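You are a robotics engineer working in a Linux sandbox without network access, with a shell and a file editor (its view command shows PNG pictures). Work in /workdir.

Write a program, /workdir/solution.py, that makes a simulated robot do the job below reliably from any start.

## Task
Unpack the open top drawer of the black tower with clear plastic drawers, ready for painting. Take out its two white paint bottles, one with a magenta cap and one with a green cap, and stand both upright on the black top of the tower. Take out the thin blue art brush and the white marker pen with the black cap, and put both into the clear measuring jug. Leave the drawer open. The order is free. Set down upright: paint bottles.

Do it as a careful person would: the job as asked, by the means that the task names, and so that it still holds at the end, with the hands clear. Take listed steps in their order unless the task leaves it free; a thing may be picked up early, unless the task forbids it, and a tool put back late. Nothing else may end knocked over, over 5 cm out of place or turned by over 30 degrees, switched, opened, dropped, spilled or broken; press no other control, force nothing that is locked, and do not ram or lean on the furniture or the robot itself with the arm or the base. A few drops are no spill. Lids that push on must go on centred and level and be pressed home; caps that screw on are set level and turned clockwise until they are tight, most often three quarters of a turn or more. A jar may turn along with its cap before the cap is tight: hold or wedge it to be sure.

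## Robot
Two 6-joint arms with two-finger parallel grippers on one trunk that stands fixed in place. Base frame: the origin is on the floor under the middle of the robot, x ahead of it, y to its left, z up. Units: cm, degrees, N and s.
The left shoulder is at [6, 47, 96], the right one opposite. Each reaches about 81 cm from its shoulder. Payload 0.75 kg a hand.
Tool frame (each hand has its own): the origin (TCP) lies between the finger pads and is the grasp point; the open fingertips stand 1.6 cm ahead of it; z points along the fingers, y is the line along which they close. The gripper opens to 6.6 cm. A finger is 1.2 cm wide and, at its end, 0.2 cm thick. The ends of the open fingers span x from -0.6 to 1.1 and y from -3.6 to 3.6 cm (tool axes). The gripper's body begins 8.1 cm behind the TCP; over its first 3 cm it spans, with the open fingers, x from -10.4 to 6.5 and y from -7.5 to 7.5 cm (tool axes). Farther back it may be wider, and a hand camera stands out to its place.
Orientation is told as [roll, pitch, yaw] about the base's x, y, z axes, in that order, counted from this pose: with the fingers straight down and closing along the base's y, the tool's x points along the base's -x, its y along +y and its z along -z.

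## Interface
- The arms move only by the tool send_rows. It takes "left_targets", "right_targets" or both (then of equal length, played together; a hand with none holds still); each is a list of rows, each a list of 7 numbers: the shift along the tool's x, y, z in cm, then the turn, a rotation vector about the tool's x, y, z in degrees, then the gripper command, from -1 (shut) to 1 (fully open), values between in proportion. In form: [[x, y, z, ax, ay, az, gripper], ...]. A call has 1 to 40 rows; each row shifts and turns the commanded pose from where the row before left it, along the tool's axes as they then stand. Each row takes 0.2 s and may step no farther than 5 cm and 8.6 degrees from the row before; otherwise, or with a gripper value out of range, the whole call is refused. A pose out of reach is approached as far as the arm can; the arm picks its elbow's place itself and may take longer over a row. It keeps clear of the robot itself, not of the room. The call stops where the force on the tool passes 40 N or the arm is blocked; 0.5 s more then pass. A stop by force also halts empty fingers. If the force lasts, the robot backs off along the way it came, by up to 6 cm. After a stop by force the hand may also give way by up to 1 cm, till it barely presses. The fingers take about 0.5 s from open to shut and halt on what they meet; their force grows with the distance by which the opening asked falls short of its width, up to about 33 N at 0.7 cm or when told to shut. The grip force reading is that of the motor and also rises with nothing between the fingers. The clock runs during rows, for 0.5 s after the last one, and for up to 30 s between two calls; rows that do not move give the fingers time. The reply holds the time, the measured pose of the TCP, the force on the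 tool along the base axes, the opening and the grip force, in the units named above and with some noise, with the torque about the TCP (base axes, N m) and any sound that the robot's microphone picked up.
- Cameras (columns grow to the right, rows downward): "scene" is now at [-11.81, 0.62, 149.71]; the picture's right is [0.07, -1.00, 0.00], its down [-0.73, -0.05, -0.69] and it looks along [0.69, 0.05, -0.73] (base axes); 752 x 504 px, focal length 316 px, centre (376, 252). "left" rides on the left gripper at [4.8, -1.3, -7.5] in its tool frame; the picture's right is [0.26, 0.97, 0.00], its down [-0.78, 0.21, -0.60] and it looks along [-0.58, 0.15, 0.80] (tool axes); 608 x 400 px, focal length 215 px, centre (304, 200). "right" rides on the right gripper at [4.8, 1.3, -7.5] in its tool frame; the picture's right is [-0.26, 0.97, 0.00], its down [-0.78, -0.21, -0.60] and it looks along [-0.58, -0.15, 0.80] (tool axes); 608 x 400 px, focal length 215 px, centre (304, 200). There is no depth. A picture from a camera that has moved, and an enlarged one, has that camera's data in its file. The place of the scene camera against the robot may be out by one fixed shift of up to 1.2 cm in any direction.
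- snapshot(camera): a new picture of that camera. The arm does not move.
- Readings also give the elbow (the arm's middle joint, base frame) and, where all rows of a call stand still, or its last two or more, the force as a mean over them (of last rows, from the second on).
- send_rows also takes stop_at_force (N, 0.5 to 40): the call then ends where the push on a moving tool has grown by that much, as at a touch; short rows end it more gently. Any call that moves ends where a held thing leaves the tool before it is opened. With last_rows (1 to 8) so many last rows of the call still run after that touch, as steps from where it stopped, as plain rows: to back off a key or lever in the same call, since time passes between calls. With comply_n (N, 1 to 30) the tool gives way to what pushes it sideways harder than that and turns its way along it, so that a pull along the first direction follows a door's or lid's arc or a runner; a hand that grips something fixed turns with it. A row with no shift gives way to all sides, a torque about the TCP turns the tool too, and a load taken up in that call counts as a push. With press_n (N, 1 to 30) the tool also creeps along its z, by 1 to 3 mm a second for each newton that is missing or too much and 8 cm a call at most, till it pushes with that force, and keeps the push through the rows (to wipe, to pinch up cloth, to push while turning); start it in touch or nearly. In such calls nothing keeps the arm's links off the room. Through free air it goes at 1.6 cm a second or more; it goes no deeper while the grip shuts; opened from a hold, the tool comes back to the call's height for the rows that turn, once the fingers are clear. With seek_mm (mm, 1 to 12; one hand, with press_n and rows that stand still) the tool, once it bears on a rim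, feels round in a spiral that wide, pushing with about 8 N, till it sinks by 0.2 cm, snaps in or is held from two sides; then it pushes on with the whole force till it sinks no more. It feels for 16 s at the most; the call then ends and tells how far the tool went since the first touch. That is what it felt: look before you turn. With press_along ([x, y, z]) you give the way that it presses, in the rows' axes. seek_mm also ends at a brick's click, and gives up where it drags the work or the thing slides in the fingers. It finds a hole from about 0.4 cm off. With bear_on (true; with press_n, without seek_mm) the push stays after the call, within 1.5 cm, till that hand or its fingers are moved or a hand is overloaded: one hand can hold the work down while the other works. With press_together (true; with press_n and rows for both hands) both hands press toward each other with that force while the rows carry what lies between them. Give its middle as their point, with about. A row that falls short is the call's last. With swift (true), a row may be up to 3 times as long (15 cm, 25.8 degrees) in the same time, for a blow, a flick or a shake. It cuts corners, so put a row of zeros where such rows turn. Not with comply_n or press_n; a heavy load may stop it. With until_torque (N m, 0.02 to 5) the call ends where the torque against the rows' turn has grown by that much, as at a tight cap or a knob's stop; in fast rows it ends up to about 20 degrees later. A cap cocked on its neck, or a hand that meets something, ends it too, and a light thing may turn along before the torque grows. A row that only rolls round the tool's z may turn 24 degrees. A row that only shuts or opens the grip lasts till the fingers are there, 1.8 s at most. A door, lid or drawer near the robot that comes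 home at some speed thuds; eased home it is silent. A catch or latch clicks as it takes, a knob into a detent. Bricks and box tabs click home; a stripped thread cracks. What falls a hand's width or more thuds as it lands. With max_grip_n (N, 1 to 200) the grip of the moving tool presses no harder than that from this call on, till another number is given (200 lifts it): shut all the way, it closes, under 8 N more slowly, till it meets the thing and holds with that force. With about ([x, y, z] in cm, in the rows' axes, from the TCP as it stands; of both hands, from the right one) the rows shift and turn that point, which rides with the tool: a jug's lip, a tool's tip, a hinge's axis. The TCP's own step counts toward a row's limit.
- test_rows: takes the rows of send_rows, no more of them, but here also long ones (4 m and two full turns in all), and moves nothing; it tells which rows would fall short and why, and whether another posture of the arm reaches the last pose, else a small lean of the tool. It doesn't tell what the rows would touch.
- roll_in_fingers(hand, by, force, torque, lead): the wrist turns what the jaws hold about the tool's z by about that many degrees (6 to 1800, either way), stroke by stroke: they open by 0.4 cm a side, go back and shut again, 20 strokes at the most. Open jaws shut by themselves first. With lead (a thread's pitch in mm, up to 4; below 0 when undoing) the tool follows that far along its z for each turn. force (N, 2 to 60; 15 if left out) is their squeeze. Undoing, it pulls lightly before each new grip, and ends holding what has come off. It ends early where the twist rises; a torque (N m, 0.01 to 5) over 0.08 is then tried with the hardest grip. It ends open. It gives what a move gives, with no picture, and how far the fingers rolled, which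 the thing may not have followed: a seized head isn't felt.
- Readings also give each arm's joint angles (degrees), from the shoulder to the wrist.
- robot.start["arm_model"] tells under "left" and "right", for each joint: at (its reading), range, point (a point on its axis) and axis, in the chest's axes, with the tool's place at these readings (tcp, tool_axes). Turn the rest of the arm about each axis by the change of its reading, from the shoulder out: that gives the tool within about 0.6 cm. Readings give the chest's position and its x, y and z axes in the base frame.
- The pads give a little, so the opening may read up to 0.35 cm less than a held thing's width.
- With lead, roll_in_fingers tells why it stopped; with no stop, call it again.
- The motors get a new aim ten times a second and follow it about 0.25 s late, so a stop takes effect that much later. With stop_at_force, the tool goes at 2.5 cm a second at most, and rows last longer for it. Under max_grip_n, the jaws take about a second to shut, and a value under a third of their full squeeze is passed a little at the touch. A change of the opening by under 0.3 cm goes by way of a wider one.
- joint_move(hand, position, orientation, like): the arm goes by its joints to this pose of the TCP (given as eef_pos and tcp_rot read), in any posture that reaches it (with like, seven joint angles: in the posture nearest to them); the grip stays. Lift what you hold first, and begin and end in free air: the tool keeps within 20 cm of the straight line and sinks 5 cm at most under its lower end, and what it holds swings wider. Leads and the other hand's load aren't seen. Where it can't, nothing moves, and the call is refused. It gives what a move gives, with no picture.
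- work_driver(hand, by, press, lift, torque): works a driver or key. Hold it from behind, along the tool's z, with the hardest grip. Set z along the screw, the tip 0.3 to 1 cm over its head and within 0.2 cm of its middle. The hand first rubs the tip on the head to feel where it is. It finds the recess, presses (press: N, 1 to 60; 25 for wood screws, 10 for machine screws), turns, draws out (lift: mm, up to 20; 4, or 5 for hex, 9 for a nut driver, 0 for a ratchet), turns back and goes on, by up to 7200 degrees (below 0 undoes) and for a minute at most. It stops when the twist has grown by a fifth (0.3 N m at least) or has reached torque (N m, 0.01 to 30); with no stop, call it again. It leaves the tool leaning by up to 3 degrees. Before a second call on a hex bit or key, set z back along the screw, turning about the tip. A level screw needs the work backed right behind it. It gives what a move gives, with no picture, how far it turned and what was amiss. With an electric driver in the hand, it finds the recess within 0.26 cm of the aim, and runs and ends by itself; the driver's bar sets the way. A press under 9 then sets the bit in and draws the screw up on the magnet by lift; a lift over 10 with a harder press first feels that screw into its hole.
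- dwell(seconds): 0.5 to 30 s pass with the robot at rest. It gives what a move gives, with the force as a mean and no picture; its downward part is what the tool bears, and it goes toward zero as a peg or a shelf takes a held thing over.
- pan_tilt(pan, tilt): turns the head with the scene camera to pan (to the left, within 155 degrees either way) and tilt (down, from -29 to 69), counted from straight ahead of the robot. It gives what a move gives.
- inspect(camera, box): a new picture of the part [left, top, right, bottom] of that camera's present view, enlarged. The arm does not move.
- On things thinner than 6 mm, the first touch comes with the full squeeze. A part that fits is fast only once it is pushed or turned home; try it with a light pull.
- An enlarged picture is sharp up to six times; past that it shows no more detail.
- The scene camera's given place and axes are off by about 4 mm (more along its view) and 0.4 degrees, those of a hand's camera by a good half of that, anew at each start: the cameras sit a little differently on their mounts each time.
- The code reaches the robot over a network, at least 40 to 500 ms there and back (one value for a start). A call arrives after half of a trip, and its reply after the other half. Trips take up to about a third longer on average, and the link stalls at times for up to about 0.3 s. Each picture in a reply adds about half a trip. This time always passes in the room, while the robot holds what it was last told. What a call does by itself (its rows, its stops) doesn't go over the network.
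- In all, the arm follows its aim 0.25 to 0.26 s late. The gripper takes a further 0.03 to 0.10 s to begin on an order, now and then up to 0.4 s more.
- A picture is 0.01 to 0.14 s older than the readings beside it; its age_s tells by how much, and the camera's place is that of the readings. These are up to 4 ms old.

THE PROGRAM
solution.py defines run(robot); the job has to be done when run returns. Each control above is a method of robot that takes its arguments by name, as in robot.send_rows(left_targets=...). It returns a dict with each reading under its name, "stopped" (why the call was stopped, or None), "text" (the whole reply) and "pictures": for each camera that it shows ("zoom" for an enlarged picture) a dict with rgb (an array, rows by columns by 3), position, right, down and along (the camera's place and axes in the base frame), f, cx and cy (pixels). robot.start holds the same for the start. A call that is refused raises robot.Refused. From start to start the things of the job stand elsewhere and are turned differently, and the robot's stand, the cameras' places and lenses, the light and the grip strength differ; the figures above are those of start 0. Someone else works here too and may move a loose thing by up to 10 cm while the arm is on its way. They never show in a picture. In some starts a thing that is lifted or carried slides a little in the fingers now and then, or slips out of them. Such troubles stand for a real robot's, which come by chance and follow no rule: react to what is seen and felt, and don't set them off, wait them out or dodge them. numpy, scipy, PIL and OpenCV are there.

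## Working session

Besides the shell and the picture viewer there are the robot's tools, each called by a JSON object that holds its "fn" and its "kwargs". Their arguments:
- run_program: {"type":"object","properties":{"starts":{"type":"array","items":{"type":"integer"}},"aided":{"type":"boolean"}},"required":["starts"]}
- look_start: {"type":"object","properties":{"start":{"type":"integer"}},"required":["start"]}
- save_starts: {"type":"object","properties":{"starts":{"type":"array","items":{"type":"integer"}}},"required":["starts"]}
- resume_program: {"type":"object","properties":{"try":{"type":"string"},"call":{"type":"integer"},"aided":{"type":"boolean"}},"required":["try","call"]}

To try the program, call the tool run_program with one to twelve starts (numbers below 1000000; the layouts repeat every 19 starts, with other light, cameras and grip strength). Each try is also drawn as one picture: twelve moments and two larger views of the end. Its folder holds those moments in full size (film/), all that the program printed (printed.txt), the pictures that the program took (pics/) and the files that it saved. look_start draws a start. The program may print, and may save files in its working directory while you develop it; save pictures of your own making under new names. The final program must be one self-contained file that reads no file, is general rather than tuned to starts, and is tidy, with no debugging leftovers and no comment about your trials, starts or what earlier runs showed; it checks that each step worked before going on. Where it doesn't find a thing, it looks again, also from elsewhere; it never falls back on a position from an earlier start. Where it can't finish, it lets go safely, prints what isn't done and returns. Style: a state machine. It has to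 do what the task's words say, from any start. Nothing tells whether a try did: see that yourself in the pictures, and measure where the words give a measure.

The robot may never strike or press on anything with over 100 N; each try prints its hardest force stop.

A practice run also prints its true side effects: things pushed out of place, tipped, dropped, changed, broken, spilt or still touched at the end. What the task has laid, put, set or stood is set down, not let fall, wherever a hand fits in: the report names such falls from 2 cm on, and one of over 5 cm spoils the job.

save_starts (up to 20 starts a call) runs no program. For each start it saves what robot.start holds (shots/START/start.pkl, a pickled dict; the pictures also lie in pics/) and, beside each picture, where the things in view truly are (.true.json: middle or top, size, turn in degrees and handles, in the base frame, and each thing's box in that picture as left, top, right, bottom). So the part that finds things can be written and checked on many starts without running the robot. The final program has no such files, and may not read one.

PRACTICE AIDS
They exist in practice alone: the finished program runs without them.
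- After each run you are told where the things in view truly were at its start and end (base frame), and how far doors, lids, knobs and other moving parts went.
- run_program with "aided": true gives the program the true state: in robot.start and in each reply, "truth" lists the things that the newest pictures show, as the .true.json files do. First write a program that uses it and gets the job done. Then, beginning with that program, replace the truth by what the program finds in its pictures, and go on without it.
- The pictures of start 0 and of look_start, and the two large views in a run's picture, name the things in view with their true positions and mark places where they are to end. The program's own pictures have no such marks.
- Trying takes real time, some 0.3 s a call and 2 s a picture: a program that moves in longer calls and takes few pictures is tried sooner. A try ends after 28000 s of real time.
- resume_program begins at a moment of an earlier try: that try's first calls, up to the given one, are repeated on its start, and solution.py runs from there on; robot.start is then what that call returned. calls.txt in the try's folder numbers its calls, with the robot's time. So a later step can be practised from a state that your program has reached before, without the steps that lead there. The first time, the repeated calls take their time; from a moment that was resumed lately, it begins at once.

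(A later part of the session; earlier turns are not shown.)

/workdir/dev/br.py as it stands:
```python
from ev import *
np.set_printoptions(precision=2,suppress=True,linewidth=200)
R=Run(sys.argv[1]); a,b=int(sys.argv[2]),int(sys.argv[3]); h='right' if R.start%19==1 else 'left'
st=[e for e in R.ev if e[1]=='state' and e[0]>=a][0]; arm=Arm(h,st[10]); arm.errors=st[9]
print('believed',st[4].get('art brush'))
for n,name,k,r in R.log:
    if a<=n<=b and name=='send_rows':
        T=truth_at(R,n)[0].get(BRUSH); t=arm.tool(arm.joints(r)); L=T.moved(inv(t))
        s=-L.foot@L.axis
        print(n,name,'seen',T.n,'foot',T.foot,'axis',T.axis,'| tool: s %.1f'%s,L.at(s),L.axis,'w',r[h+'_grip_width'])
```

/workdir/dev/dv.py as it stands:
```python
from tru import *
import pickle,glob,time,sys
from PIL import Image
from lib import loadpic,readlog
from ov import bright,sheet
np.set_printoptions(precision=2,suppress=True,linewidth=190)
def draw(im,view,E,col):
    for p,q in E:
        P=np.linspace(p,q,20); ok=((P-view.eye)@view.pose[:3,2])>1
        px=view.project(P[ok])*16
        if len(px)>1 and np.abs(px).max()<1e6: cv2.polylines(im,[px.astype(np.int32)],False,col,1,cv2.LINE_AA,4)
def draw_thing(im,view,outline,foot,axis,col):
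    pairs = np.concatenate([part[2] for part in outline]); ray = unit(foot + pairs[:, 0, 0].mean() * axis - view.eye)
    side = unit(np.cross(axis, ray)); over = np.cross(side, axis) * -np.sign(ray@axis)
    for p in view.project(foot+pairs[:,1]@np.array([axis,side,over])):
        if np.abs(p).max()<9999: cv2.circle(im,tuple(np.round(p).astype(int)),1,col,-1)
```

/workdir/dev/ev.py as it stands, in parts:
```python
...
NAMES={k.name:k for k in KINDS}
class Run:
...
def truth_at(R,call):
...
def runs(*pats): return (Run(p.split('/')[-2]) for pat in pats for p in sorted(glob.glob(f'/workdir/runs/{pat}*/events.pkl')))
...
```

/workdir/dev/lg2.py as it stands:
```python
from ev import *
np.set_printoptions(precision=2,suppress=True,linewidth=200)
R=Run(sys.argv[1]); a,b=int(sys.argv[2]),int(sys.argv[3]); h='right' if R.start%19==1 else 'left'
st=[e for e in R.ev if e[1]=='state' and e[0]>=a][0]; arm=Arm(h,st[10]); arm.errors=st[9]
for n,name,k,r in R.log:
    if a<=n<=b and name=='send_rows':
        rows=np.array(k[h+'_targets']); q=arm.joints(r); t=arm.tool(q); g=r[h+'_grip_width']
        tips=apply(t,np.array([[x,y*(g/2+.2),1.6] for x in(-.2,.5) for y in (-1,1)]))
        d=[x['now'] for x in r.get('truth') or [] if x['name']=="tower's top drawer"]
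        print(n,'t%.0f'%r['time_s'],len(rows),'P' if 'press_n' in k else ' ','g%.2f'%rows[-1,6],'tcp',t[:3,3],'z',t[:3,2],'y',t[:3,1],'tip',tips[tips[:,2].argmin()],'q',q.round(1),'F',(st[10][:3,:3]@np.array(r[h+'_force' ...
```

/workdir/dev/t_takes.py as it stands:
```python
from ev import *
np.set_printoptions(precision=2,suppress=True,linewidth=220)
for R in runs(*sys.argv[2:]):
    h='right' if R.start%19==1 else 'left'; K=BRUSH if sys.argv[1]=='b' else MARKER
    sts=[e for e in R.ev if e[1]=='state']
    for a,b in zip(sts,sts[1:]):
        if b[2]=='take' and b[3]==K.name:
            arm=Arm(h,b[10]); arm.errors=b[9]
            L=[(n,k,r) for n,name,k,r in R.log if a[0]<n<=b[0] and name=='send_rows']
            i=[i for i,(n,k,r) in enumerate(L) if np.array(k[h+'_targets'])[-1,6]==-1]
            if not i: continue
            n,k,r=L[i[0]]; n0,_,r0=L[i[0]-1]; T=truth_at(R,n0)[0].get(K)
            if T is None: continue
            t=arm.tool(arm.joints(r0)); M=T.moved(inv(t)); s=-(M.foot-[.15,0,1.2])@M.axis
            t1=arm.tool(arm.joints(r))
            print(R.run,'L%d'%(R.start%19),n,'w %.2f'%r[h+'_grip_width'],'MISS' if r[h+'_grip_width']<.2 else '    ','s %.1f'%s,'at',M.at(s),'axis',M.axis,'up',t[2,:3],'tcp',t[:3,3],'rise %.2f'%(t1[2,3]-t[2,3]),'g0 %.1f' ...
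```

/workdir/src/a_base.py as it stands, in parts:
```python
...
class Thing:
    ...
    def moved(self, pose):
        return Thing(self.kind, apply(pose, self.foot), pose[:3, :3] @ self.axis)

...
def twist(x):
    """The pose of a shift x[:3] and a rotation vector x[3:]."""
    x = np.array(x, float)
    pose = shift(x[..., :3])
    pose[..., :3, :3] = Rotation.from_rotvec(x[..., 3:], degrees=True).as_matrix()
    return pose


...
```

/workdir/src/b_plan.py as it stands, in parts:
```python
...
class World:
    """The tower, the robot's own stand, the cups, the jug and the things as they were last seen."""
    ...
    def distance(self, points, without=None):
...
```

{"fn": "run_program", "kwargs": {"starts": [125,107,49,51,87,108], "aided": true}}

```text
start 125: the program ran to its end; ended at 545 s after 212 calls; force stops 0; side effects: none; picture: runs/022_start125/film.png
truly, at the start (base frame, cm): magenta paint bottle middle [38.0, 12.1, 73.9], turned 89.0 degrees; sea green paint bottle middle [45.0, 28.6, 73.9], turned 74.0 degrees; art brush middle [58.5, 14.3, 67.0], turned -111.0 degrees; measuring jug middle [53.1, -1.9, 95.2], turned 6.0 degrees; marker pen middle [34.7, 20.5, 67.5], turned 135.0 degrees; lid middle [38.0, 12.1, 80.8], turned 89.0 degrees; lid middle [45.0, 28.6, 80.8], turned 74.0 degrees
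truly, at the end (base frame, cm): magenta paint bottle middle [62.3, 12.4, 95.4], turned 172.0 degrees; plastic drawer tower top top [66.0, -2.3, 88.0], turned -135.0 degrees; sea green paint bottle middle [65.6, 19.1, 95.4], turned -32.0 degrees; art brush middle [53.3, -3.9, 97.8], turned -88.0 degrees; measuring jug middle [53.2, -1.9, 95.2], turned 6.0 degrees; marker pen middle [51.6, -4.2, 95.2], turned 26.0 degrees; lid middle [62.3, 12.4, 102.2], turned 172.0 degrees; lid middle [65.6, 19.1, 102.2], turned -32.0 degrees; marker cap middle [51.1, -2.0, 90.6], turned 26.0 degrees; tower's top drawer middle [45.5, 18.2, 72.9], slid to 28.2 (shut 0.0, open 30.4)
truly, parts that move: tower's top drawer slides from 0 (shut) to 304 (open) mm: 280 at the start, 279.7 to 301.9 on the way, 282 at the end; tower's second drawer slides from 0 (shut) to 304 (open) mm: 0 at the start, 0 to 0 on the way, 0 at the end; tower's third drawer slides from 0 (shut) to 304 (open) mm: 0 at the start, 0 to 0 on the way, 0 at the end
take: stopped in row 4 (left hand): the held thing left the tool; the commanded pose is now the measured one
All four things are in their places.

start 107: the program ran to its end; ended at 501 s after 191 calls; force stops 0; side effects: none; picture: runs/022_start107/film.png
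truly, at the start (base frame, cm): magenta paint bottle middle [42.4, 7.1, 73.9], turned -70.0 degrees; plastic drawer tower top top [66.0, -2.3, 88.0], turned -135.0 degrees; sea green paint bottle middle [56.4, 24.0, 73.9], turned 175.0 degrees; art brush middle [58.0, 14.9, 67.0], turned 38.0 degrees; measuring jug middle [60.0, 3.3, 95.2], turned -143.0 degrees; marker pen middle [34.7, 20.5, 67.5], turned 135.0 degrees
truly, at the end (base frame, cm): magenta paint bottle middle [46.8, -2.8, 95.4], turned -68.0 degrees; sea green paint bottle middle [66.4, 16.0, 95.4], turned 113.0 degrees; art brush middle [60.7, 2.0, 97.8], turned -72.0 degrees; measuring jug middle [60.0, 3.3, 95.2], turned -143.0 degrees; marker pen middle [63.3, 3.0, 95.3], turned 53.0 degrees; lid middle [66.4, 16.0, 102.2], turned 113.0 degrees; lid middle [46.8, -2.8, 102.2], turned -68.0 degrees; tower's top drawer middle [45.8, 17.8, 72.9], slid to 27.67 (shut 0.0, open 30.4); marker cap middle [61.4, 3.9, 90.6], turned 53.0 degrees
truly, parts that move: tower's top drawer slides from 0 (shut) to 304 (open) mm: 280 at the start, 276.4 to 280 on the way, 276.7 at the end; tower's second drawer slides from 0 (shut) to 304 (open) mm: 0 at the start, 0 to 0 on the way, 0 at the end; tower's third drawer slides from 0 (shut) to 304 (open) mm: 0 at the start, 0 to 0 on the way, 0 at the end
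carry: stopped in row 12 (left hand): the held thing left the tool; the commanded pose is now the measured one
carry: stopped in row 12 (left hand): the held thing left the tool; the commanded pose is now the measured one
All four things are in their places.

start 49: the program ran to its end; ended at 430 s after 164 calls; force stops 0; side effects: none; picture: runs/022_start49/film.png
truly, at the start (base frame, cm): magenta paint bottle middle [38.0, 12.1, 73.9], turned 89.0 degrees; sea green paint bottle middle [45.0, 28.6, 73.9], turned 74.0 degrees; art brush middle [58.5, 14.3, 67.0], turned -111.0 degrees; measuring jug middle [53.1, -1.9, 95.2], turned 6.0 degrees; marker pen middle [34.7, 20.5, 67.5], turned 135.0 degrees; lid middle [38.0, 12.1, 80.8], turned 89.0 degrees; lid middle [45.0, 28.6, 80.8], turned 74.0 degrees
truly, at the end (base frame, cm): magenta paint bottle middle [62.2, 11.8, 95.4], turned 169.0 degrees; plastic drawer tower top top [66.0, -2.3, 88.0], turned -135.0 degrees; sea green paint bottle middle [66.0, 19.0, 95.4], turned -36.0 degrees; art brush middle [53.3, -3.2, 97.7], turned 122.0 degrees; measuring jug middle [53.2, -1.9, 95.2], turned 6.0 degrees; marker pen middle [52.7, -4.1, 95.2], turned 23.0 degrees; lid middle [66.0, 19.0, 102.2], turned -36.0 degrees; lid middle [62.2, 11.8, 102.2], turned 169.0 degrees; tower's top drawer middle [45.4, 18.2, 72.9], slid to 28.25 (shut 0.0, open 30.4); marker cap middle [51.4, -2.4, 90.6], turned 23.0 degrees
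truly, parts that move: tower's top drawer slides from 0 (shut) to 304 (open) mm: 280 at the start, 278.9 to 299.4 on the way, 282.5 at the end; tower's second drawer slides from 0 (shut) to 304 (open) mm: 0 at the start, 0 to 0 on the way, 0 at the end; tower's third drawer slides from 0 (shut) to 304 (open) mm: 0 at the start, 0 to 0 on the way, 0 at the end
All four things are in their places.

start 51: the program ran to its end; ended at 483 s after 158 calls; force stops 0; side effects: none; picture: runs/022_start51/film.png
truly, at the start (base frame, cm): magenta paint bottle middle [40.2, 4.8, 73.9], turned 74.0 degrees; plastic drawer tower top top [66.0, -2.3, 88.0], turned -135.0 degrees; sea green paint bottle middle [54.2, 30.1, 73.9], turned -57.0 degrees; art brush middle [58.1, 15.2, 67.0], turned 66.0 degrees; measuring jug middle [51.9, -1.3, 95.2], turned -100.0 degrees; marker pen middle [34.7, 20.5, 67.5], turned 135.0 degrees
truly, at the end (base frame, cm): magenta paint bottle middle [63.4, 11.7, 95.4], turned 119.0 degrees; sea green paint bottle middle [66.5, 19.4, 95.4], turned -149.0 degrees; art brush middle [50.8, 4.8, 99.5], turned 119.0 degrees; measuring jug middle [51.9, -1.3, 95.2], turned -100.0 degrees; marker pen middle [53.4, -1.5, 95.1], turned 23.0 degrees; lid middle [66.5, 19.4, 102.2], turned -149.0 degrees; lid middle [63.4, 11.7, 102.2], turned 119.0 degrees; tower's top drawer middle [45.6, 18.0, 72.9], slid to 27.95 (shut 0.0, open 30.4); marker cap middle [51.5, 0.0, 90.6], turned 23.0 degrees
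truly, parts that move: tower's top drawer slides from 0 (shut) to 304 (open) mm: 280 at the start, 278.6 to 299.5 on the way, 279.5 at the end; tower's second drawer slides from 0 (shut) to 304 (open) mm: 0 at the start, 0 to 0 on the way, 0 at the end
All four things are in their places.

start 87: the program ran to its end; ended at 458 s after 166 calls; force stops 0; side effects: none; picture: runs/022_start87/film.png
truly, at the start (base frame, cm): magenta paint bottle middle [38.0, 12.1, 73.9], turned 89.0 degrees; plastic drawer tower top top [66.0, -2.3, 88.0], turned -135.0 degrees; sea green paint bottle middle [45.0, 28.6, 73.9], turned 74.0 degrees; art brush middle [58.5, 14.3, 67.0], turned -111.0 degrees; measuring jug middle [53.1, -1.9, 95.2], turned 6.0 degrees; marker pen middle [34.7, 20.5, 67.5], turned 135.0 degrees; lid middle [38.0, 12.1, 80.8], turned 89.0 degrees; lid middle [45.0, 28.6, 80.8], turned 74.0 degrees
truly, at the end (base frame, cm): magenta paint bottle middle [62.5, 11.9, 95.4], turned 137.0 degrees; plastic drawer tower top top [66.0, -2.3, 88.0], turned -135.0 degrees; sea green paint bottle middle [65.8, 18.8, 95.4], turned -33.0 degrees; art brush middle [53.2, -3.5, 97.7], turned 109.0 degrees; measuring jug middle [53.2, -1.9, 95.2], turned 6.0 degrees; marker pen middle [52.4, -4.2, 95.2], turned 25.0 degrees; lid middle [62.5, 11.9, 102.2], turned 137.0 degrees; lid middle [65.8, 18.8, 102.2], turned -33.0 degrees; marker cap middle [51.5, -2.3, 90.6], turned 25.0 degrees; tower's top drawer middle [45.5, 18.2, 72.9], slid to 28.18 (shut 0.0, open 30.4)
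truly, parts that move: tower's top drawer slides from 0 (shut) to 304 (open) mm: 280 at the start, 279.1 to 300.5 on the way, 281.8 at the end; tower's second drawer slides from 0 (shut) to 304 (open) mm: 0 at the start, 0 to 0 on the way, 0 at the end; tower's third drawer slides from 0 (shut) to 304 (open) mm: 0 at the start, 0 to 0 on the way, 0 at the end
All four things are in their places.

start 108: the program ran to its end; ended at 405 s after 160 calls; force stops 0; side effects: none; picture: runs/022_start108/film.png
truly, at the start (base frame, cm): magenta paint bottle middle [40.2, 4.8, 73.9], turned 74.0 degrees; plastic drawer tower top top [66.0, -2.3, 88.0], turned -135.0 degrees; sea green paint bottle middle [54.2, 30.1, 73.9], turned -57.0 degrees; art brush middle [58.1, 15.2, 67.0], turned 66.0 degrees; measuring jug middle [51.9, -1.3, 95.2], turned -100.0 degrees; marker pen middle [34.7, 20.5, 67.5], turned 135.0 degrees
truly, at the end (base frame, cm): magenta paint bottle middle [63.7, 11.8, 95.4], turned 117.0 degrees; sea green paint bottle middle [65.7, 19.2, 95.4], turned -142.0 degrees; art brush middle [49.4, 4.0, 99.5], turned 149.0 degrees; measuring jug middle [51.9, -1.3, 95.2], turned -100.0 degrees; marker pen middle [54.0, -0.9, 95.1], turned 50.0 degrees; lid middle [65.7, 19.2, 102.2], turned -142.0 degrees; lid middle [63.7, 11.8, 102.2], turned 117.0 degrees; tower's top drawer middle [45.4, 18.2, 72.9], slid to 28.26 (shut 0.0, open 30.4); marker cap middle [52.0, 0.3, 90.6], turned 50.0 degrees
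truly, parts that move: tower's top drawer slides from 0 (shut) to 304 (open) mm: 280 at the start, 279.1 to 298.1 on the way, 282.6 at the end; tower's second drawer slides from 0 (shut) to 304 (open) mm: 0 at the start, 0 to 0 on the way, 0 at the end
All four things are in their places.
```

View /workdir/runs/022_start125/film.png

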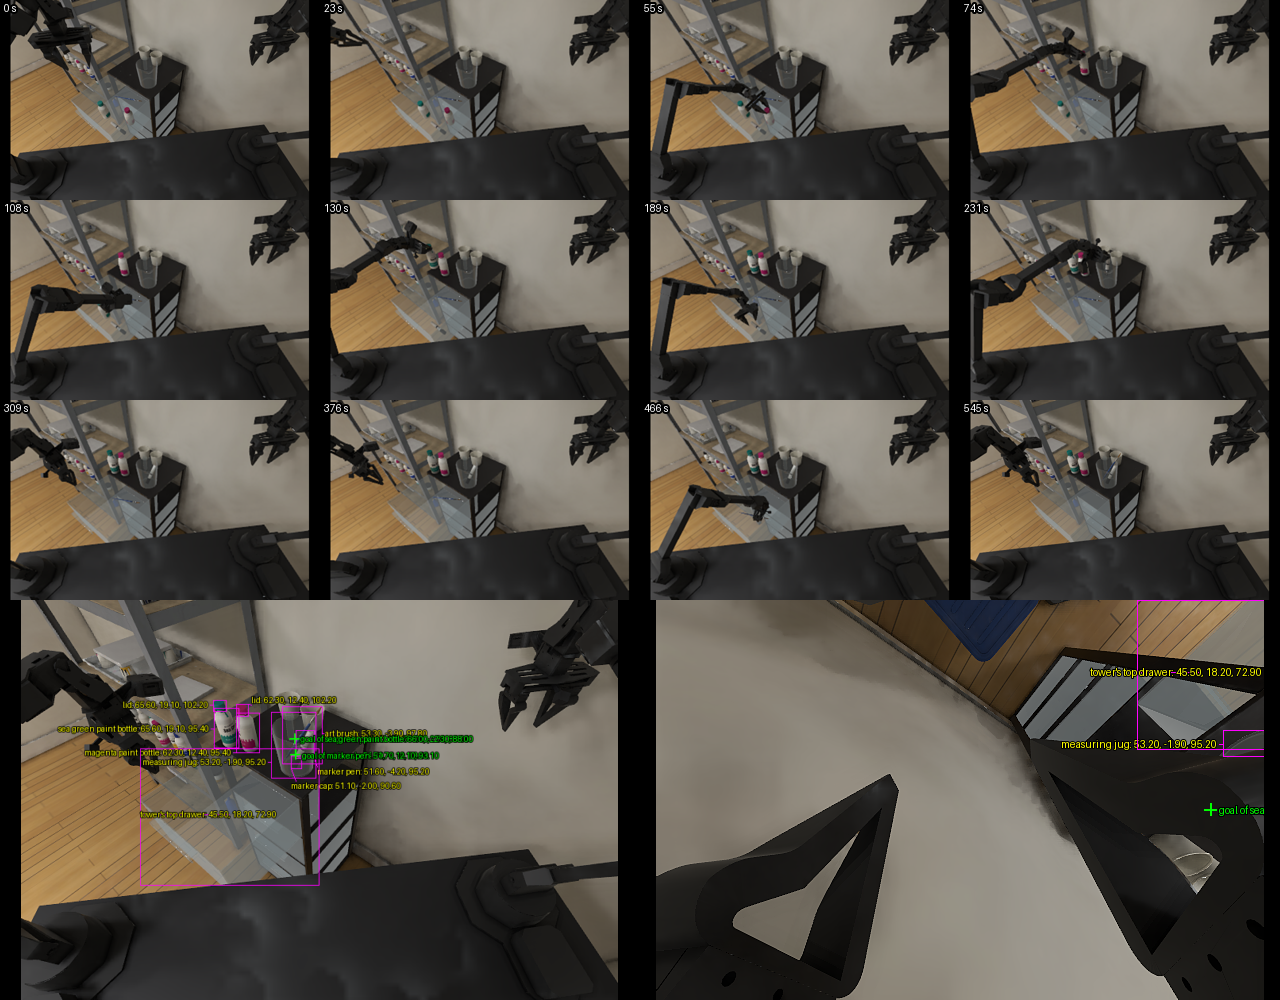

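```bash
cd /workdir/dev; python3 t_takes.py b 022; for r in 125 107; do grep -n "==\|PRINT\|best_" ../runs/022_start$r/trace.txt | grep -v "check_load\|best_put" | tail -42 | cut -c1-150; done
```

```text
022_start107 L12 122 w 0.60      s 7.4 at [ 0.05 -0.28  1.22] axis [ 0.81 -0.25  0.54] up [ 0.58  0.16 -0.8 ] tcp [18.18 -1.89 67.99] rise 0.01 g0 1.7
022_start107 L12 152 w 0.72      s 15.5 at [0.1  0.23 1.16] axis [ 0.96  0.16 -0.25] up [-0.2   0.35 -0.91] tcp [42.06  8.5  68.28] rise 0.00 g0 1.0
022_start107 L12 172 w 0.65      s 16.5 at [0.04 0.36 1.  ] axis [ 0.95  0.14 -0.27] up [-0.21  0.07 -0.98] tcp [33.7   7.21 68.25] rise 0.01 g0 1.0
022_start108 L13 127 w 0.64      s 16.7 at [ 0.14 -0.46  1.16] axis [ 1.   -0.03  0.06] up [ 0.07  0.3  -0.95] tcp [ 21.2  -11.68  68.23] rise -0.06 g0 1.6
022_start125 L11 130 w 0.51      s 7.6 at [ 0.19 -0.25  1.26] axis [-0.98 -0.11  0.17] up [-0.2   0.35 -0.91] tcp [20.49 -9.96 68.28] rise -0.07 g0 1.0
022_start125 L11 154 w 0.47      s 5.9 at [-0.06 -0.24  1.8 ] axis [-0.95  0.16 -0.28] up [ 0.23  0.34 -0.91] tcp [ 20.04 -11.38  68.2 ] rise 0.01 g0 1.0
022_start125 L11 181 w 0.69      s 16.0 at [ 0.02 -0.21  0.92] axis [ 0.91 -0.   -0.42] up [-0.34 -0.01 -0.94] tcp [31.89  1.48 68.17] rise 0.01 g0 4.3
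022_start49 L11 130 w 0.52      s 7.1 at [0.19 0.03 1.64] axis [-0.99  0.06  0.09] up [-0.07  0.31 -0.95] tcp [ 20.92 -10.    68.56] rise -0.01 g0 1.6
022_start51 L13 126 w 0.65      s 15.9 at [ 0.1  -0.29  1.57] axis [ 0.99 -0.11  0.04] up [ 0.07  0.26 -0.96] tcp [ 21.41 -10.91  68.58] rise 0.04 g0 1.6
022_start87 L11 134 w 0.48      s 7.3 at [0.2  0.11 1.72] axis [-0.97 -0.18  0.13] up [-0.19  0.35 -0.92] tcp [ 20.52 -10.13  68.58] rise -0.00 g0 1.0
109:[63] == approach marker pen
110:[63]    best_grasp [ 0.   11.4  67.    0.72 -0.51  3.4  -0.46] cost 14.0
111:[63]    best_detour [ 0.    7.74 86.93  0.32  0.44  3.4   0.68] cost 14.4
113:[65] == take_aim marker pen
117:[66] == take marker pen
121:[80] == carry marker pen
131:[84] == carry marker pen
141:[87] == carry marker pen
151:[90] == set_down marker pen
153:[95] == survey marker pen
169:[99] == approach art brush
170:[99]    best_grasp [ 0.   15.5  94.    0.98  1.    2.46 -0.65] cost 24.1
172:[99] == slide_drawer art brush
175:[108] == survey art brush
191:[112] == approach art brush
192:[112]    best_grasp [ 0.   15.5  78.    0.74  0.92  2.98  0.22] cost 15.5
193:[112]    best_detour [ 1.    5.62 75.39  0.21 -0.67  3.07 -0.53] cost 11.8
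195:[114] == take_aim art brush
200:[115] == take art brush
205:[131] PRINT take: stopped in row 4 (left hand): the held thing left the tool; the commanded pose is now the measured one
206:[131] == recover art brush
208:[131] == survey art brush
226:[135] == approach art brush
227:[135]    best_grasp [ 0.   15.5  86.    0.54  1.    3.4  -0.52] cost 24.0
228:[135]    best_detour [ 1.    5.62 75.63  0.19 -0.93  2.78 -0.43] cost 16.5
230:[137] == take_aim art brush
235:[138] == take art brush
240:[156] == lay_down art brush
242:[158] == release art brush
245:[167] == survey art brush
263:[171] == approach art brush
264:[171]    best_grasp [ 0.   15.5  70.    0.44 -0.02  3.4  -0.  ] cost 3.8
266:[173] == take_aim art brush
271:[174] == take art brush
274:[182] == carry art brush
284:[185] == carry art brush
294:[188] == carry art brush
304:[191] == set_down art brush
306:[196] == survey art brush
324:[200] == slide_drawer art brush
327:[208] == survey art brush
345:[212] PRINT All four things are in their places.
92:[53] == set_down green paint bottle
95:[62] == survey green paint bottle
109:[66] == approach marker pen
110:[66]    best_grasp [ 0.   11.4  73.    0.95 -0.51  3.4  -0.3 ] cost 17.9
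111:[66]    best_detour [ 1.    5.02 90.    0.58 -0.42  3.4  -0.52] cost 20.2
113:[68] == take_aim marker pen
117:[69] == take marker pen
121:[82] == carry marker pen
131:[85] == carry marker pen
141:[88] == carry marker pen
151:[92] == carry marker pen
161:[95] == carry marker pen
171:[98] == set_down marker pen
173:[104] == survey marker pen
189:[108] == approach art brush
190:[108]    best_grasp [ 1.   15.5  54.    0.74 -0.43  3.24 -0.79] cost 11.7
192:[110] == take_aim art brush
197:[111] == take art brush
201:[123] == carry art brush
211:[127] == carry art brush
214:[128] PRINT carry: stopped in row 12 (left hand): the held thing left the tool; the commanded pose is now the measured one
215:[128] == recover art brush
217:[128] == survey art brush
235:[132] == approach art brush
236:[132]    best_grasp [ 0.   15.5  78.    0.45  1.    1.9   0.51] cost 20.2
237:[132]    best_detour [ 0.    7.88 52.89  0.26  0.93  2.    1.  ] cost 19.0
239:[134] == take_aim art brush
244:[135] == take art brush
249:[153] == carry art brush
252:[154] PRINT carry: stopped in row 12 (left hand): the held thing left the tool; the commanded pose is now the measured one
253:[154] == recover art brush
255:[154] == survey art brush
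273:[158] == approach art brush
274:[158]    best_grasp [ 0.   15.5  78.    0.49  0.18  3.4   0.21] cost 5.1
276:[160] == take_aim art brush
281:[161] == take art brush
285:[173] == carry art brush
295:[176] == carry art brush
305:[179] == carry art brush
315:[182] == set_down art brush
317:[187] == survey art brush
335:[191] PRINT All four things are in their places.
```

```bash
cd /workdir/dev; cat t_slip.py; sed -n 197,262p ../runs/022_start107/trace.txt | grep -v "find_lying [mg]\|find_upright" | cut -c1-230; python3 lg2.py 022_start107 120 129; python3 br.py 022_start107 120 129
```

```text
from ev import *
np.set_printoptions(precision=1,suppress=True,linewidth=200)
for R in runs(*sys.argv[1:]):
    h='right' if R.start%19==1 else 'left'; arm=Arm(h,R.B)
    for n,name,k,r in R.log:
        if name=='send_rows' and r['stopped'] and 'left the tool' in r['stopped']:
            tk=[e for e in R.ev if e[1]=='state' and e[2]=='take' and e[0]<=n+1][-1]; kd=NAMES[tk[3]]
            g=[(m,x[h+'_grip_width']) for m,nm,kk,x in R.log if nm=='send_rows' and tk[0]-3<=m<=n]
            t=[x['time_s'] for m,nm,kk,x in R.log if m in(tk[0],n)]
            T=truth_at(R,n+4)[0][kd]
            print(R.start,n,kd.name[:7],'tcp',arm.tool(arm.joints(r))[:3,3],'gaps',[b for a,b in g],'dt %.0f'%(t[-1]-t[0]),'then',T.middle(),T.axis,'y',tk[8][2,1].round(2),[l for l in r['text'].split('\n') if 'thud' in l or 'sound' in l])
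[111] == take art brush
[117]    touch True from 69.34 to 68.26 tips 66.46
[121]    touch True from 68.13 to 67.99 tips 66.43
[123]    end take tcp [18.51 -1.82 70.52] q [-45.6  59.5  70.3  49.4  39.1  69.8] gap 0.53 front 47.2 cpu 0.1 held [-5.77 -0.   -2.95] [0.81 0.   0.59]
[123] == carry art brush
[123]    best_put [ 0.75  0.47  2.24  0.05 -0.07  0.67] cost 3.9
[125]    end carry tcp [ 20.97   2.36 102.92] q [-41.2  18.1  78.5   5.3  48.   16.2] gap 0.53 front 47.2 cpu 2.9 held [-5.77 -0.   -2.95] [0.81 0.   0.59]
[125] == check_load art brush
[126]    calibrate 7.4 [ 0.08 -0.04  0.01  0.06  0.18 -0.  ]
[127]    find_held art bru [31, 32] 0.58 [ 17.8    4.41 107.58] [ 0.32 -0.33 -0.89]
[127]    find_jug jug [31, 32] 0.61 [ 7.81 -1.43 88.  ] [np.int64(218), np.int64(180), np.int64(86)]
[127]    end check_load tcp [ 21.04   2.38 102.86] q [-41.2  18.1  78.5   5.3  48.   16.2] gap 0.53 front 47.2 cpu 1.8 held [-5.63  0.03 -2.27] [0.81 0.01 0.59]
[127] == carry art brush
[127]    best_put [ 0.66 -0.55 -2.56  0.06  0.11  0.45] cost 3.0
[128]    end carry tcp [ 16.33   3.22 119.43] q [-37.2  16.1  63.6 -18.   39.3   4.6] gap 0.0 front 47.2 cpu 1.6 held [-5.63  0.03 -2.27] [0.81 0.01 0.59]
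[128] PRINT carry: stopped in row 12 (left hand): the held thing left the tool; the commanded pose is now the measured one
[128] == recover art brush
[128]    end recover tcp [ 16.33   3.22 119.43] q [-37.2  16.1  63.6 -18.   39.3   4.6] gap 0.0 front 47.2 cpu 0.0
[128] == survey art brush
[131]    calibrate 28.8 [ 0.09 -0.03 -0.04 -0.02 -0.15 -0.2 ]
[132]    find_jug jug [33, 34] 0.70 [ 7.92 -1.29 88.  ] [np.int64(82)]
[132]    find_in_jug marker  [33, 34] 0.74 [  3.68  -2.71 100.84] [ 0.35  0.14 -0.93]
[132]    find_lying art bru 66.5 [33, 34] 0.88 [43.49 -7.02 66.95] [-0.05  1.    0.  ]
[132]    find_lying art bru 88.0 [33, 34] 0.31 [-13.64 -17.92  88.45] [ 1.   -0.06  0.  ]
[132]    find_in_jug art bru [33, 34] 0.21 [ 4.88 -4.48 88.9 ] [0.3  0.47 0.83]
[132]    end survey tcp [ 43.87  -4.67 109.08] q [-17.7  -3.4  88.8 -12.8  90.7  36.6] gap 6.58 front 46.85 cpu 7.5
[132] == approach art brush
[132]    best_grasp [ 0.   15.5  78.    0.45  1.    1.9   0.51] cost 20.2
[132]    best_detour [ 0.    7.88 52.89  0.26  0.93  2.    1.  ] cost 19.0
[134]    end approach tcp [40.34  8.99 74.29] q [ -51.    41.6   95.2    5.    66.4 -109.9] gap 3.06 front 46.85 cpu 17.5
[134] == take_aim art brush
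[135]    calibrate 9.1 [ 0.31 -0.02  0.02 -0.25  1.07 -0.01]
[135]    find_near art bru [35] 0.73 [43.6  -7.01 66.93] [-0.06  1.    0.  ]
[135]    find_lying art bru 66.5 [35] 0.59 [43.58 -7.22 66.95] [-0.06  1.    0.  ]
[135]    end take_aim tcp [40.29  9.29 74.21] q [ -51.    41.6   95.2    5.    66.4 -109.9] gap 3.06 front 46.85 cpu 0.6
[135] == take art brush
[142]    touch True from 69.74 to 68.66 tips 66.48
[147]    touch True from 68.68 to 68.39 tips 66.47
[151]    touch True from 68.40 to 68.28 tips 66.47
[153]    end take tcp [41.92  8.45 71.29] q [ -50.6   43.4   99.6    6.6   59.7 -112.2] gap 0.72 front 46.85 cpu 0.1 held [-15.02   0.     4.58] [ 0.98 -0.   -0.21]
[153] == carry art brush
[153]    best_put [  0.84  -0.11 -20.48  -0.07   0.01   1.09] cost 4.4
[154]    end carry tcp [29.64  3.24 84.23] q [ -39.3   30.2   89.    -2.8   56.6 -105.4] gap 0.0 front 46.85 cpu 2.4 held [-15.02   0.     4.58] [ 0.98 -0.   -0.21]
[154] PRINT carry: stopped in row 12 (left hand): the held thing left the tool; the commanded pose is now the measured one
[154] == recover art brush
[154]    end recover tcp [29.64  3.24 84.23] q [ -39.3   30.2   89.    -2.8   56.6 -105.4] gap 0.0 front 46.85 cpu 0.0
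[154] == survey art brush
[157]    calibrate 27.8 [-0.11  0.06  0.03 -0.23 -0.06  0.04]
[158]    find_jug jug [36, 37] 0.65 [ 7.83 -1.38 88.  ] [np.int64(80)]
120 t324 6 P g-0.48 tcp [18.17 -1.9  68.  ] z [-0.34 -0.5  -0.8 ] y [-0.92  0.36  0.16] tip [18.64 -2.93 66.44] q [-45.7  63.6  67.7  52.1  38.1  66.7] F [17.  0. 11.] w 1.71 [27.71] 
121 t325 2   g-0.48 tcp [18.18 -1.89 67.99] z [-0.34 -0.5  -0.8 ] y [-0.92  0.36  0.16] tip [18.64 -2.91 66.43] q [-45.7  63.6  67.7  52.   38.1  67. ] F [-8.  1. -1.] w 1.68 [27.71] 
122 t326 2   g-1.00 tcp [18.19 -1.91 68.  ] z [-0.34 -0.5  -0.8 ] y [-0.92  0.36  0.16] tip [18.15 -2.72 66.52] q [-45.6  63.5  67.8  51.7  37.9  67.1] F [-14.   2.   0.] w 0.6 [27.67] 
123 t328 6   g-1.00 tcp [18.51 -1.82 70.52] z [-0.33 -0.49 -0.81] y [-0.92  0.36  0.16] tip [18.46 -2.62 69.04] q [-45.6  59.5  70.3  49.4  39.1  69.8] F [-21.   1. -15.] w 0.53 [27.68] 
124 t340 40   g-1.00 tcp [23.34  4.33 95.8 ] z [-0.42 -0.11 -0.9 ] y [-0.6  -0.71  0.37] tip [23.28  4.13 94.07] q [-43.7  20.9  84.7   7.5  48.6  38.3] F [-2. -1. -8.] w 0.53 [27.68] 
125 t342 7   g-1.00 tcp [ 20.97   2.36 102.92] z [-0.57 -0.11 -0.82] y [-0.21 -0.94  0.27] tip [ 20.56   2.47 101.23] q [-41.2  18.1  78.5   5.3  48.   16.2] F [-1.  1. -8.] w 0.53 [27.68] 
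128 t348 13   g-1.00 tcp [ 16.29   3.18 119.51] z [-0.88  0.09 -0.46] y [ 0.01 -0.98 -0.2 ] tip [ 15.11   3.21 118.3 ] q [-37.2  16.1  63.6 -18.   39.3   4.6] F [-9. -1.  7.] w 0.0 [] stopped in row 12 (l
129 t353 13   g-1.00 tcp [ 43.49  -4.59 109.07] z [-0.15  0.18 -0.97] y [-0.22 -0.96 -0.14] tip [ 43.69  -4.6  107.39] q [-17.8  -3.1  88.5 -13.2  90.7  36.6] F [-16.  -6.   7.] w 0.0 [27.68] 
believed None
120 send_rows seen 120 foot [18.91  4.66 67.  ] axis [-0.12 -0.99  0.  ] | tool: s 6.6 [-0.58 -0.1   0.82] [ 0.81 -0.25  0.54] w 1.71
121 send_rows seen 121 foot [18.91  4.66 67.  ] axis [-0.12 -0.99  0.  ] | tool: s 6.6 [-0.57 -0.08  0.81] [ 0.81 -0.25  0.54] w 1.68
122 send_rows seen 122 foot [18.89  4.71 67.  ] axis [-0.14 -0.99  0.  ] | tool: s 6.6 [-0.56  0.06  0.86] [ 0.81 -0.23  0.54] w 0.6
123 send_rows seen 123 foot [20.61  4.28 69.4 ] axis [-0.34 -0.94  0.  ] | tool: s 6.4 [-0.65 -0.06  0.92] [ 0.82 -0.03  0.58] w 0.53
124 send_rows seen 124 foot [20.71  8.09 83.12] axis [ 0.31 -0.58  0.75] | tool: s 12.5 [4.05 0.57 2.77] [ 0.44  0.51 -0.74] w 0.53
125 send_rows seen 125 foot [18.29  3.99 87.67] axis [ 0.31 -0.28  0.91] | tool: s 15.1 [3.2  1.63 0.35] [-0.13  0.44 -0.89] w 0.53
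128 send_rows seen 128 foot [41.45 -5.42 68.33] axis [-0.05  0.98  0.17] | tool: s 18.3 [54.67  0.79  1.65] [ 0.01 -1.    0.05] w 0.0
129 send_rows seen 129 foot [43.24 -6.95 65.88] axis [-0.03  1.    0.09] | tool: s 6.3 [ 6.73  2.32 42.21] [-0.25 -0.96  0.09] w 0.0
```

```bash
cd /workdir/dev; python3 t_slip.py 017 018 021 022 2>&1 | cut -c1-220
```

```text
26 111 art bru tcp [34.5 -2.9 83.3] gaps [4.36, 4.28, 0.5, 0.5, 0.01] dt 6 then [31.7 -0.8 67. ] [-0.7  0.7  0.1] y 0.02 []
30 19 magenta tcp [29.7  9.3 84.3] gaps [6.6, 6.6, 2.83, 0.0, 0.0] dt 2 then [29.8 10.  74.1] [0. 0. 1.] y 0.0 []
39 48 green p tcp [29.  -6.9 94.4] gaps [6.18, 2.83, 2.83, 2.83, 0.0] dt 5 then [25.8 -8.8 74.1] [0. 0. 1.] y -0.0 []
39 62 green p tcp [ 27.8  -9.1 102.8] gaps [5.91, 2.76, 2.76, 2.76, 0.02] dt 5 then [ 29.2 -10.4  74.1] [0. 0. 1.] y 0.0 ['heard: thud']
96 46 green p tcp [26.6 -7.7 83.8] gaps [6.13, 6.13, 2.86, 0.0] dt 0 then [25.8 -7.5 74.1] [0. 0. 1.] y 0.0 []
96 126 marker  tcp [29.7  8.2 71. ] gaps [2.17, 2.17, 2.06, 0.0, 0.0] dt 2 then [34.4 10.9 67.5] [-0.8 -0.6  0. ] y 0.13 []
107 128 art bru tcp [ 16.4   3.2 119.4] gaps [1.71, 1.68, 0.6, 0.53, 0.53, 0.53, 0.0] dt 20 then [42.9  4.2 66.9] [-0.   1.   0.1] y 0.16 ['heard: thud, thud']
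107 154 art bru tcp [29.5  3.6 84.4] gaps [0.99, 1.01, 0.72, 0.72, 0.0] dt 5 then [35.9  2.3 66.9] [-0.4  0.9  0.1] y 0.35 []
125 131 art bru tcp [21.3 -9.8 68.8] gaps [1.09, 0.97, 0.51, 0.02] dt 0 then [17.3 -7.3 66.9] [-0.5  0.9  0.1] y 0.33 []
```

```bash
cd /workdir/dev; python3 t_slip.py 00 010 011 012 013 014 015 016 2>&1 | cut -c1-220; cat > t_late.py <<'E'
"how sticks sat in the fingers over each carry"
from ev import *
np.set_printoptions(precision=1,suppress=True,linewidth=200)
for R in runs(*sys.argv[1:]):
    h='right' if R.start%19==1 else 'left'; out=None
    for e in R.ev:
        if e[1]=='state' and e[3]==BRUSH.name and e[7] is not None and e[2] in('take','check_load'):
            f,a=e[7]; s=(0.15-f[0])/a[0]; w=[r[h+'_grip_width'] for n,nm,k,r in R.log if n<=e[0] and nm=='send_rows'][-1]
            if e[2]=='take':
                if out: print(out)
                out='%s L%d s %.0f ang %.0f:'%(R.run,R.start%19,s,np.degrees(np.arcsin(a[2]*np.sign(a[0]))))
            out+=' z%.1f/w%.2f'%(f[2]+s*a[2],w)
    print(out)
E
python3 t_late.py 021 022
```

```text
16 46 green p tcp [32.3 -9.8 93.4] gaps [4.89, 4.89, 2.8, 2.84, 0.0] dt 4 then [ 39.5 -11.8  74.1] [0. 0. 1.] y -0.0 []
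16 128 art bru tcp [ 13.4 -10.4 101.8] gaps [1.6, 1.6, 0.64, 0.64, 0.64, 0.64, 0.63, 0.63, 0.63, 0.63, 0.03] dt 27 then [-9.7 -3.  88.7] [-1.  -0.   0.1] y 0.19 []
17 42 green p tcp [26.6 -0.2 93.8] gaps [6.59, 6.59, 2.73, 2.72, 0.01] dt 4 then [28.6 -3.1 74.1] [0. 0. 1.] y -0.0 []
18 44 green p tcp [ 26.9 -10.5  82.9] gaps [6.16, 6.16, 2.61, 0.0, 0.0] dt 2 then [25.9 -9.6 74.1] [0. 0. 1.] y 0.0 []
18 120 art bru tcp [31.5  3.4 77. ] gaps [1.67, 1.61, 0.71, 0.71, 0.0] dt 5 then [26.8 10.7 66.9] [ 0.9 -0.3  0.1] y -0.29 []
26 103 art bru tcp [29.  -3.5 76.3] gaps [4.38, 4.38, 0.5, 0.5, 0.02] dt 5 then [26.6 -2.4 67. ] [-0.6  0.8  0.1] y 0.04 []
36 45 green p tcp [26.6 -0.8 94.4] gaps [6.6, 6.6, 2.78, 2.78, 0.0] dt 4 then [ 21.9 -10.2  69.3] [0. 0. 1.] y -0.0 ['heard: thud']
36 57 green p tcp [22.4 -9.4 72.8] gaps [6.57, 6.57, 5.0, 0.02] dt 0 then [20.4 -8.9 69.3] [0. 0. 1.] y 0.1 []
36 92 green p tcp [ 25.8 -11.6  94.6] gaps [6.57, 6.57, 4.9, 4.75, 0.0] dt 7 then [29.3  0.2 69.1] [0.1 1.  0. ] y 0.0 ['heard: thud, thud']
36 167 art bru tcp [28.5  0.2 76.7] gaps [1.74, 0.66, 0.66, 0.66, 0.0] dt 6 then [23.2 -3.1 67. ] [0.7 0.8 0. ] y 0.24 []
39 45 green p tcp [29.7 -7.1 96.6] gaps [6.1, 2.78, 2.78, 2.78, 0.0] dt 4 then [27.1 -9.5 74.1] [0. 0. 1.] y 0.0 []
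39 57 green p tcp [27.6 -9.5 83.9] gaps [6.19, 6.19, 2.88, 0.46, 0.0] dt 2 then [27.1 -9.1 74.1] [0. 0. 1.] y -0.0 []
39 72 green p tcp [ 28.2 -10.2  96.1] gaps [6.1, 2.81, 2.8, 2.8, 0.01] dt 5 then [ 27.5 -10.3  74.1] [0. 0. 1.] y -0.0 []
021_start106 L11 s 7 ang -12: z1.3/w0.45 z1.9/w0.48 z2.0/w0.48 z1.8/w0.48
021_start107 L12 s 15 ang 4: z1.3/w0.68 z1.1/w0.68 z1.1/w0.68 z1.1/w0.68
021_start108 L13 s 16 ang 4: z1.3/w0.68 z1.2/w0.68 z1.4/w0.67 z1.4/w0.67
021_start112 L17 s 15 ang 28: z1.4/w0.63 z1.7/w0.63 z1.8/w0.63 z2.0/w0.62
None
021_start39 L1 s 16 ang -4: z1.3/w0.67 z1.4/w0.68 z1.4/w0.68 z1.5/w0.68
021_start49 L11 s 15 ang -4: z1.3/w0.71 z1.2/w0.71 z1.6/w0.71 z1.8/w0.71
021_start51 L13 s 16 ang 4: z1.3/w0.64 z1.6/w0.64 z2.1/w0.65 z1.9/w0.65
021_start77 L1 s 15 ang -4: z1.3/w0.67 z1.2/w0.66 z1.4/w0.66 z1.4/w0.66
021_start87 L11 s 7 ang -12: z1.3/w0.52 z1.7/w0.52 z2.1/w0.52 z2.0/w0.53
021_start89 L13 s 16 ang 4: z1.3/w0.68 z1.6/w0.68 z1.7/w0.68 z1.6/w0.68
021_start96 L1 s 15 ang -4: z1.3/w0.67 z1.4/w0.66 z1.3/w0.66 z1.5/w0.66
022_start107 L12 s 7 ang 36: z1.4/w0.53 z1.9/w0.53
022_start107 L12 s 16 ang -12: z1.4/w0.72
022_start107 L12 s 16 ang -12: z1.3/w0.65 z1.2/w0.65 z1.3/w0.63 z1.4/w0.62
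022_start108 L13 s 16 ang 4: z1.1/w0.64 z1.3/w0.64 z1.6/w0.64 z1.5/w0.64
022_start125 L11 s 7 ang -12: z1.1/w0.02
022_start125 L11 s 6 ang 14: z1.3/w0.47
022_start125 L11 s 16 ang -20: z1.4/w0.69 z1.5/w0.69 z1.3/w0.69 z1.2/w0.69
022_start49 L11 s 7 ang -4: z1.2/w0.50 z2.0/w0.50 z1.9/w0.50 z1.7/w0.50
022_start51 L13 s 16 ang 4: z1.2/w0.65 z1.7/w0.65 z2.1/w0.67 z2.1/w0.67
022_start87 L11 s 7 ang -12: z1.1/w0.49 z1.7/w0.48 z2.0/w0.48 z2.3/w0.48
```

```bash
cd /workdir/dev; cat > t_graze.py <<'E'
from ev import *
np.set_printoptions(precision=1,suppress=True,linewidth=200)
R=Run(sys.argv[1]); n=int(sys.argv[2]); h='right' if R.start%19==1 else 'left'
st=[e for e in R.ev if e[1]=='state' and e[0]<n][-1]; arm=Arm(h,st[10]); arm.errors=st[9]
T,jug,cups=truth_at(R,n-1); w=World(arm,47.2); w.jug=jug[0]; w.handles=[jug[1]]; w.cups=cups; w.things={k:t for k,t in T.items() if k.bottle}
held=Thing(NAMES[st[3]],*st[7]); tool=st[8]; print('jug',jug,'believed',st[5],st[6],{k.name:t.foot for k,t in w.things.items()})
rows=[k[h+'_targets'] for m,nm,k,r in R.log if m==n][0]
for i,r in enumerate(rows):
    tool=tool@twist(r[:6]); t=held.moved(tool); P=t.at(np.linspace(0,t.kind.length,30)); d=w.distance(P)
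    print(i+1,'tcp',tool[:3,3],'ends',P[0],P[-1],'clear %.1f at s %.0f'%(d.min(),d.argmin()*t.kind.length/29))
E
python3 t_graze.py 022_start107 128
```

```text
jug (array([ 8. , -1.2, 88. ]), np.float64(82.0)) believed [ 7.8 -1.4 88. ] [np.int64(82)] {'magenta paint bottle': array([13.2, 13.9, 88. ]), 'green paint bottle': array([ 12.7, -13.2,  88. ])}
1 tcp [ 20.8   2.5 103.9] ends [ 17.6   4.1 108.8] [24.5 -2.  88.3] clear 4.8 at s 21
2 tcp [ 20.5   2.6 105. ] ends [ 17.4   3.9 110. ] [24.  -0.9 89. ] clear 4.6 at s 22
3 tcp [ 19.8   3.3 106.8] ends [ 16.9   4.  112. ] [22.7  1.5 90.4] clear 4.1 at s 22
4 tcp [ 19.4   3.7 108.1] ends [ 16.6   4.1 113.5] [21.6  2.7 91.6] clear 4.2 at s 22
5 tcp [ 18.9   4.  109.5] ends [ 16.4   4.1 115. ] [20.6  3.9 92.9] clear 5.0 at s 22
6 tcp [ 18.4   4.2 111. ] ends [ 16.1   4.  116.6] [19.3  4.9 94.4] clear 5.4 at s 13
7 tcp [ 17.9   4.4 112.6] ends [ 15.9   3.9 118.3] [18.  6. 96.] clear 5.3 at s 16
8 tcp [ 17.4   4.5 114.2] ends [ 15.7   3.7 120. ] [16.6  6.7 97.7] clear 4.9 at s 17
9 tcp [ 16.9   4.5 115.9] ends [ 15.5   3.4 121.7] [15.2  7.4 99.5] clear 4.3 at s 22
10 tcp [ 16.    4.  118.9] ends [ 15.2   2.6 124.7] [ 12.6   7.6 102.9] clear 3.0 at s 22
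11 tcp [ 14.6   2.8 118.4] ends [ 14.1   1.4 124.3] [ 10.7   6.1 102.5] clear 1.5 at s 22
12 tcp [ 14.1   1.3 118.7] ends [ 13.7   0.3 124.7] [  9.5   3.7 102.9] clear 0.7 at s 22
13 tcp [ 14.1   1.3 118.7] ends [ 13.7   0.3 124.7] [  9.5   3.7 102.9] clear 0.7 at s 22
```

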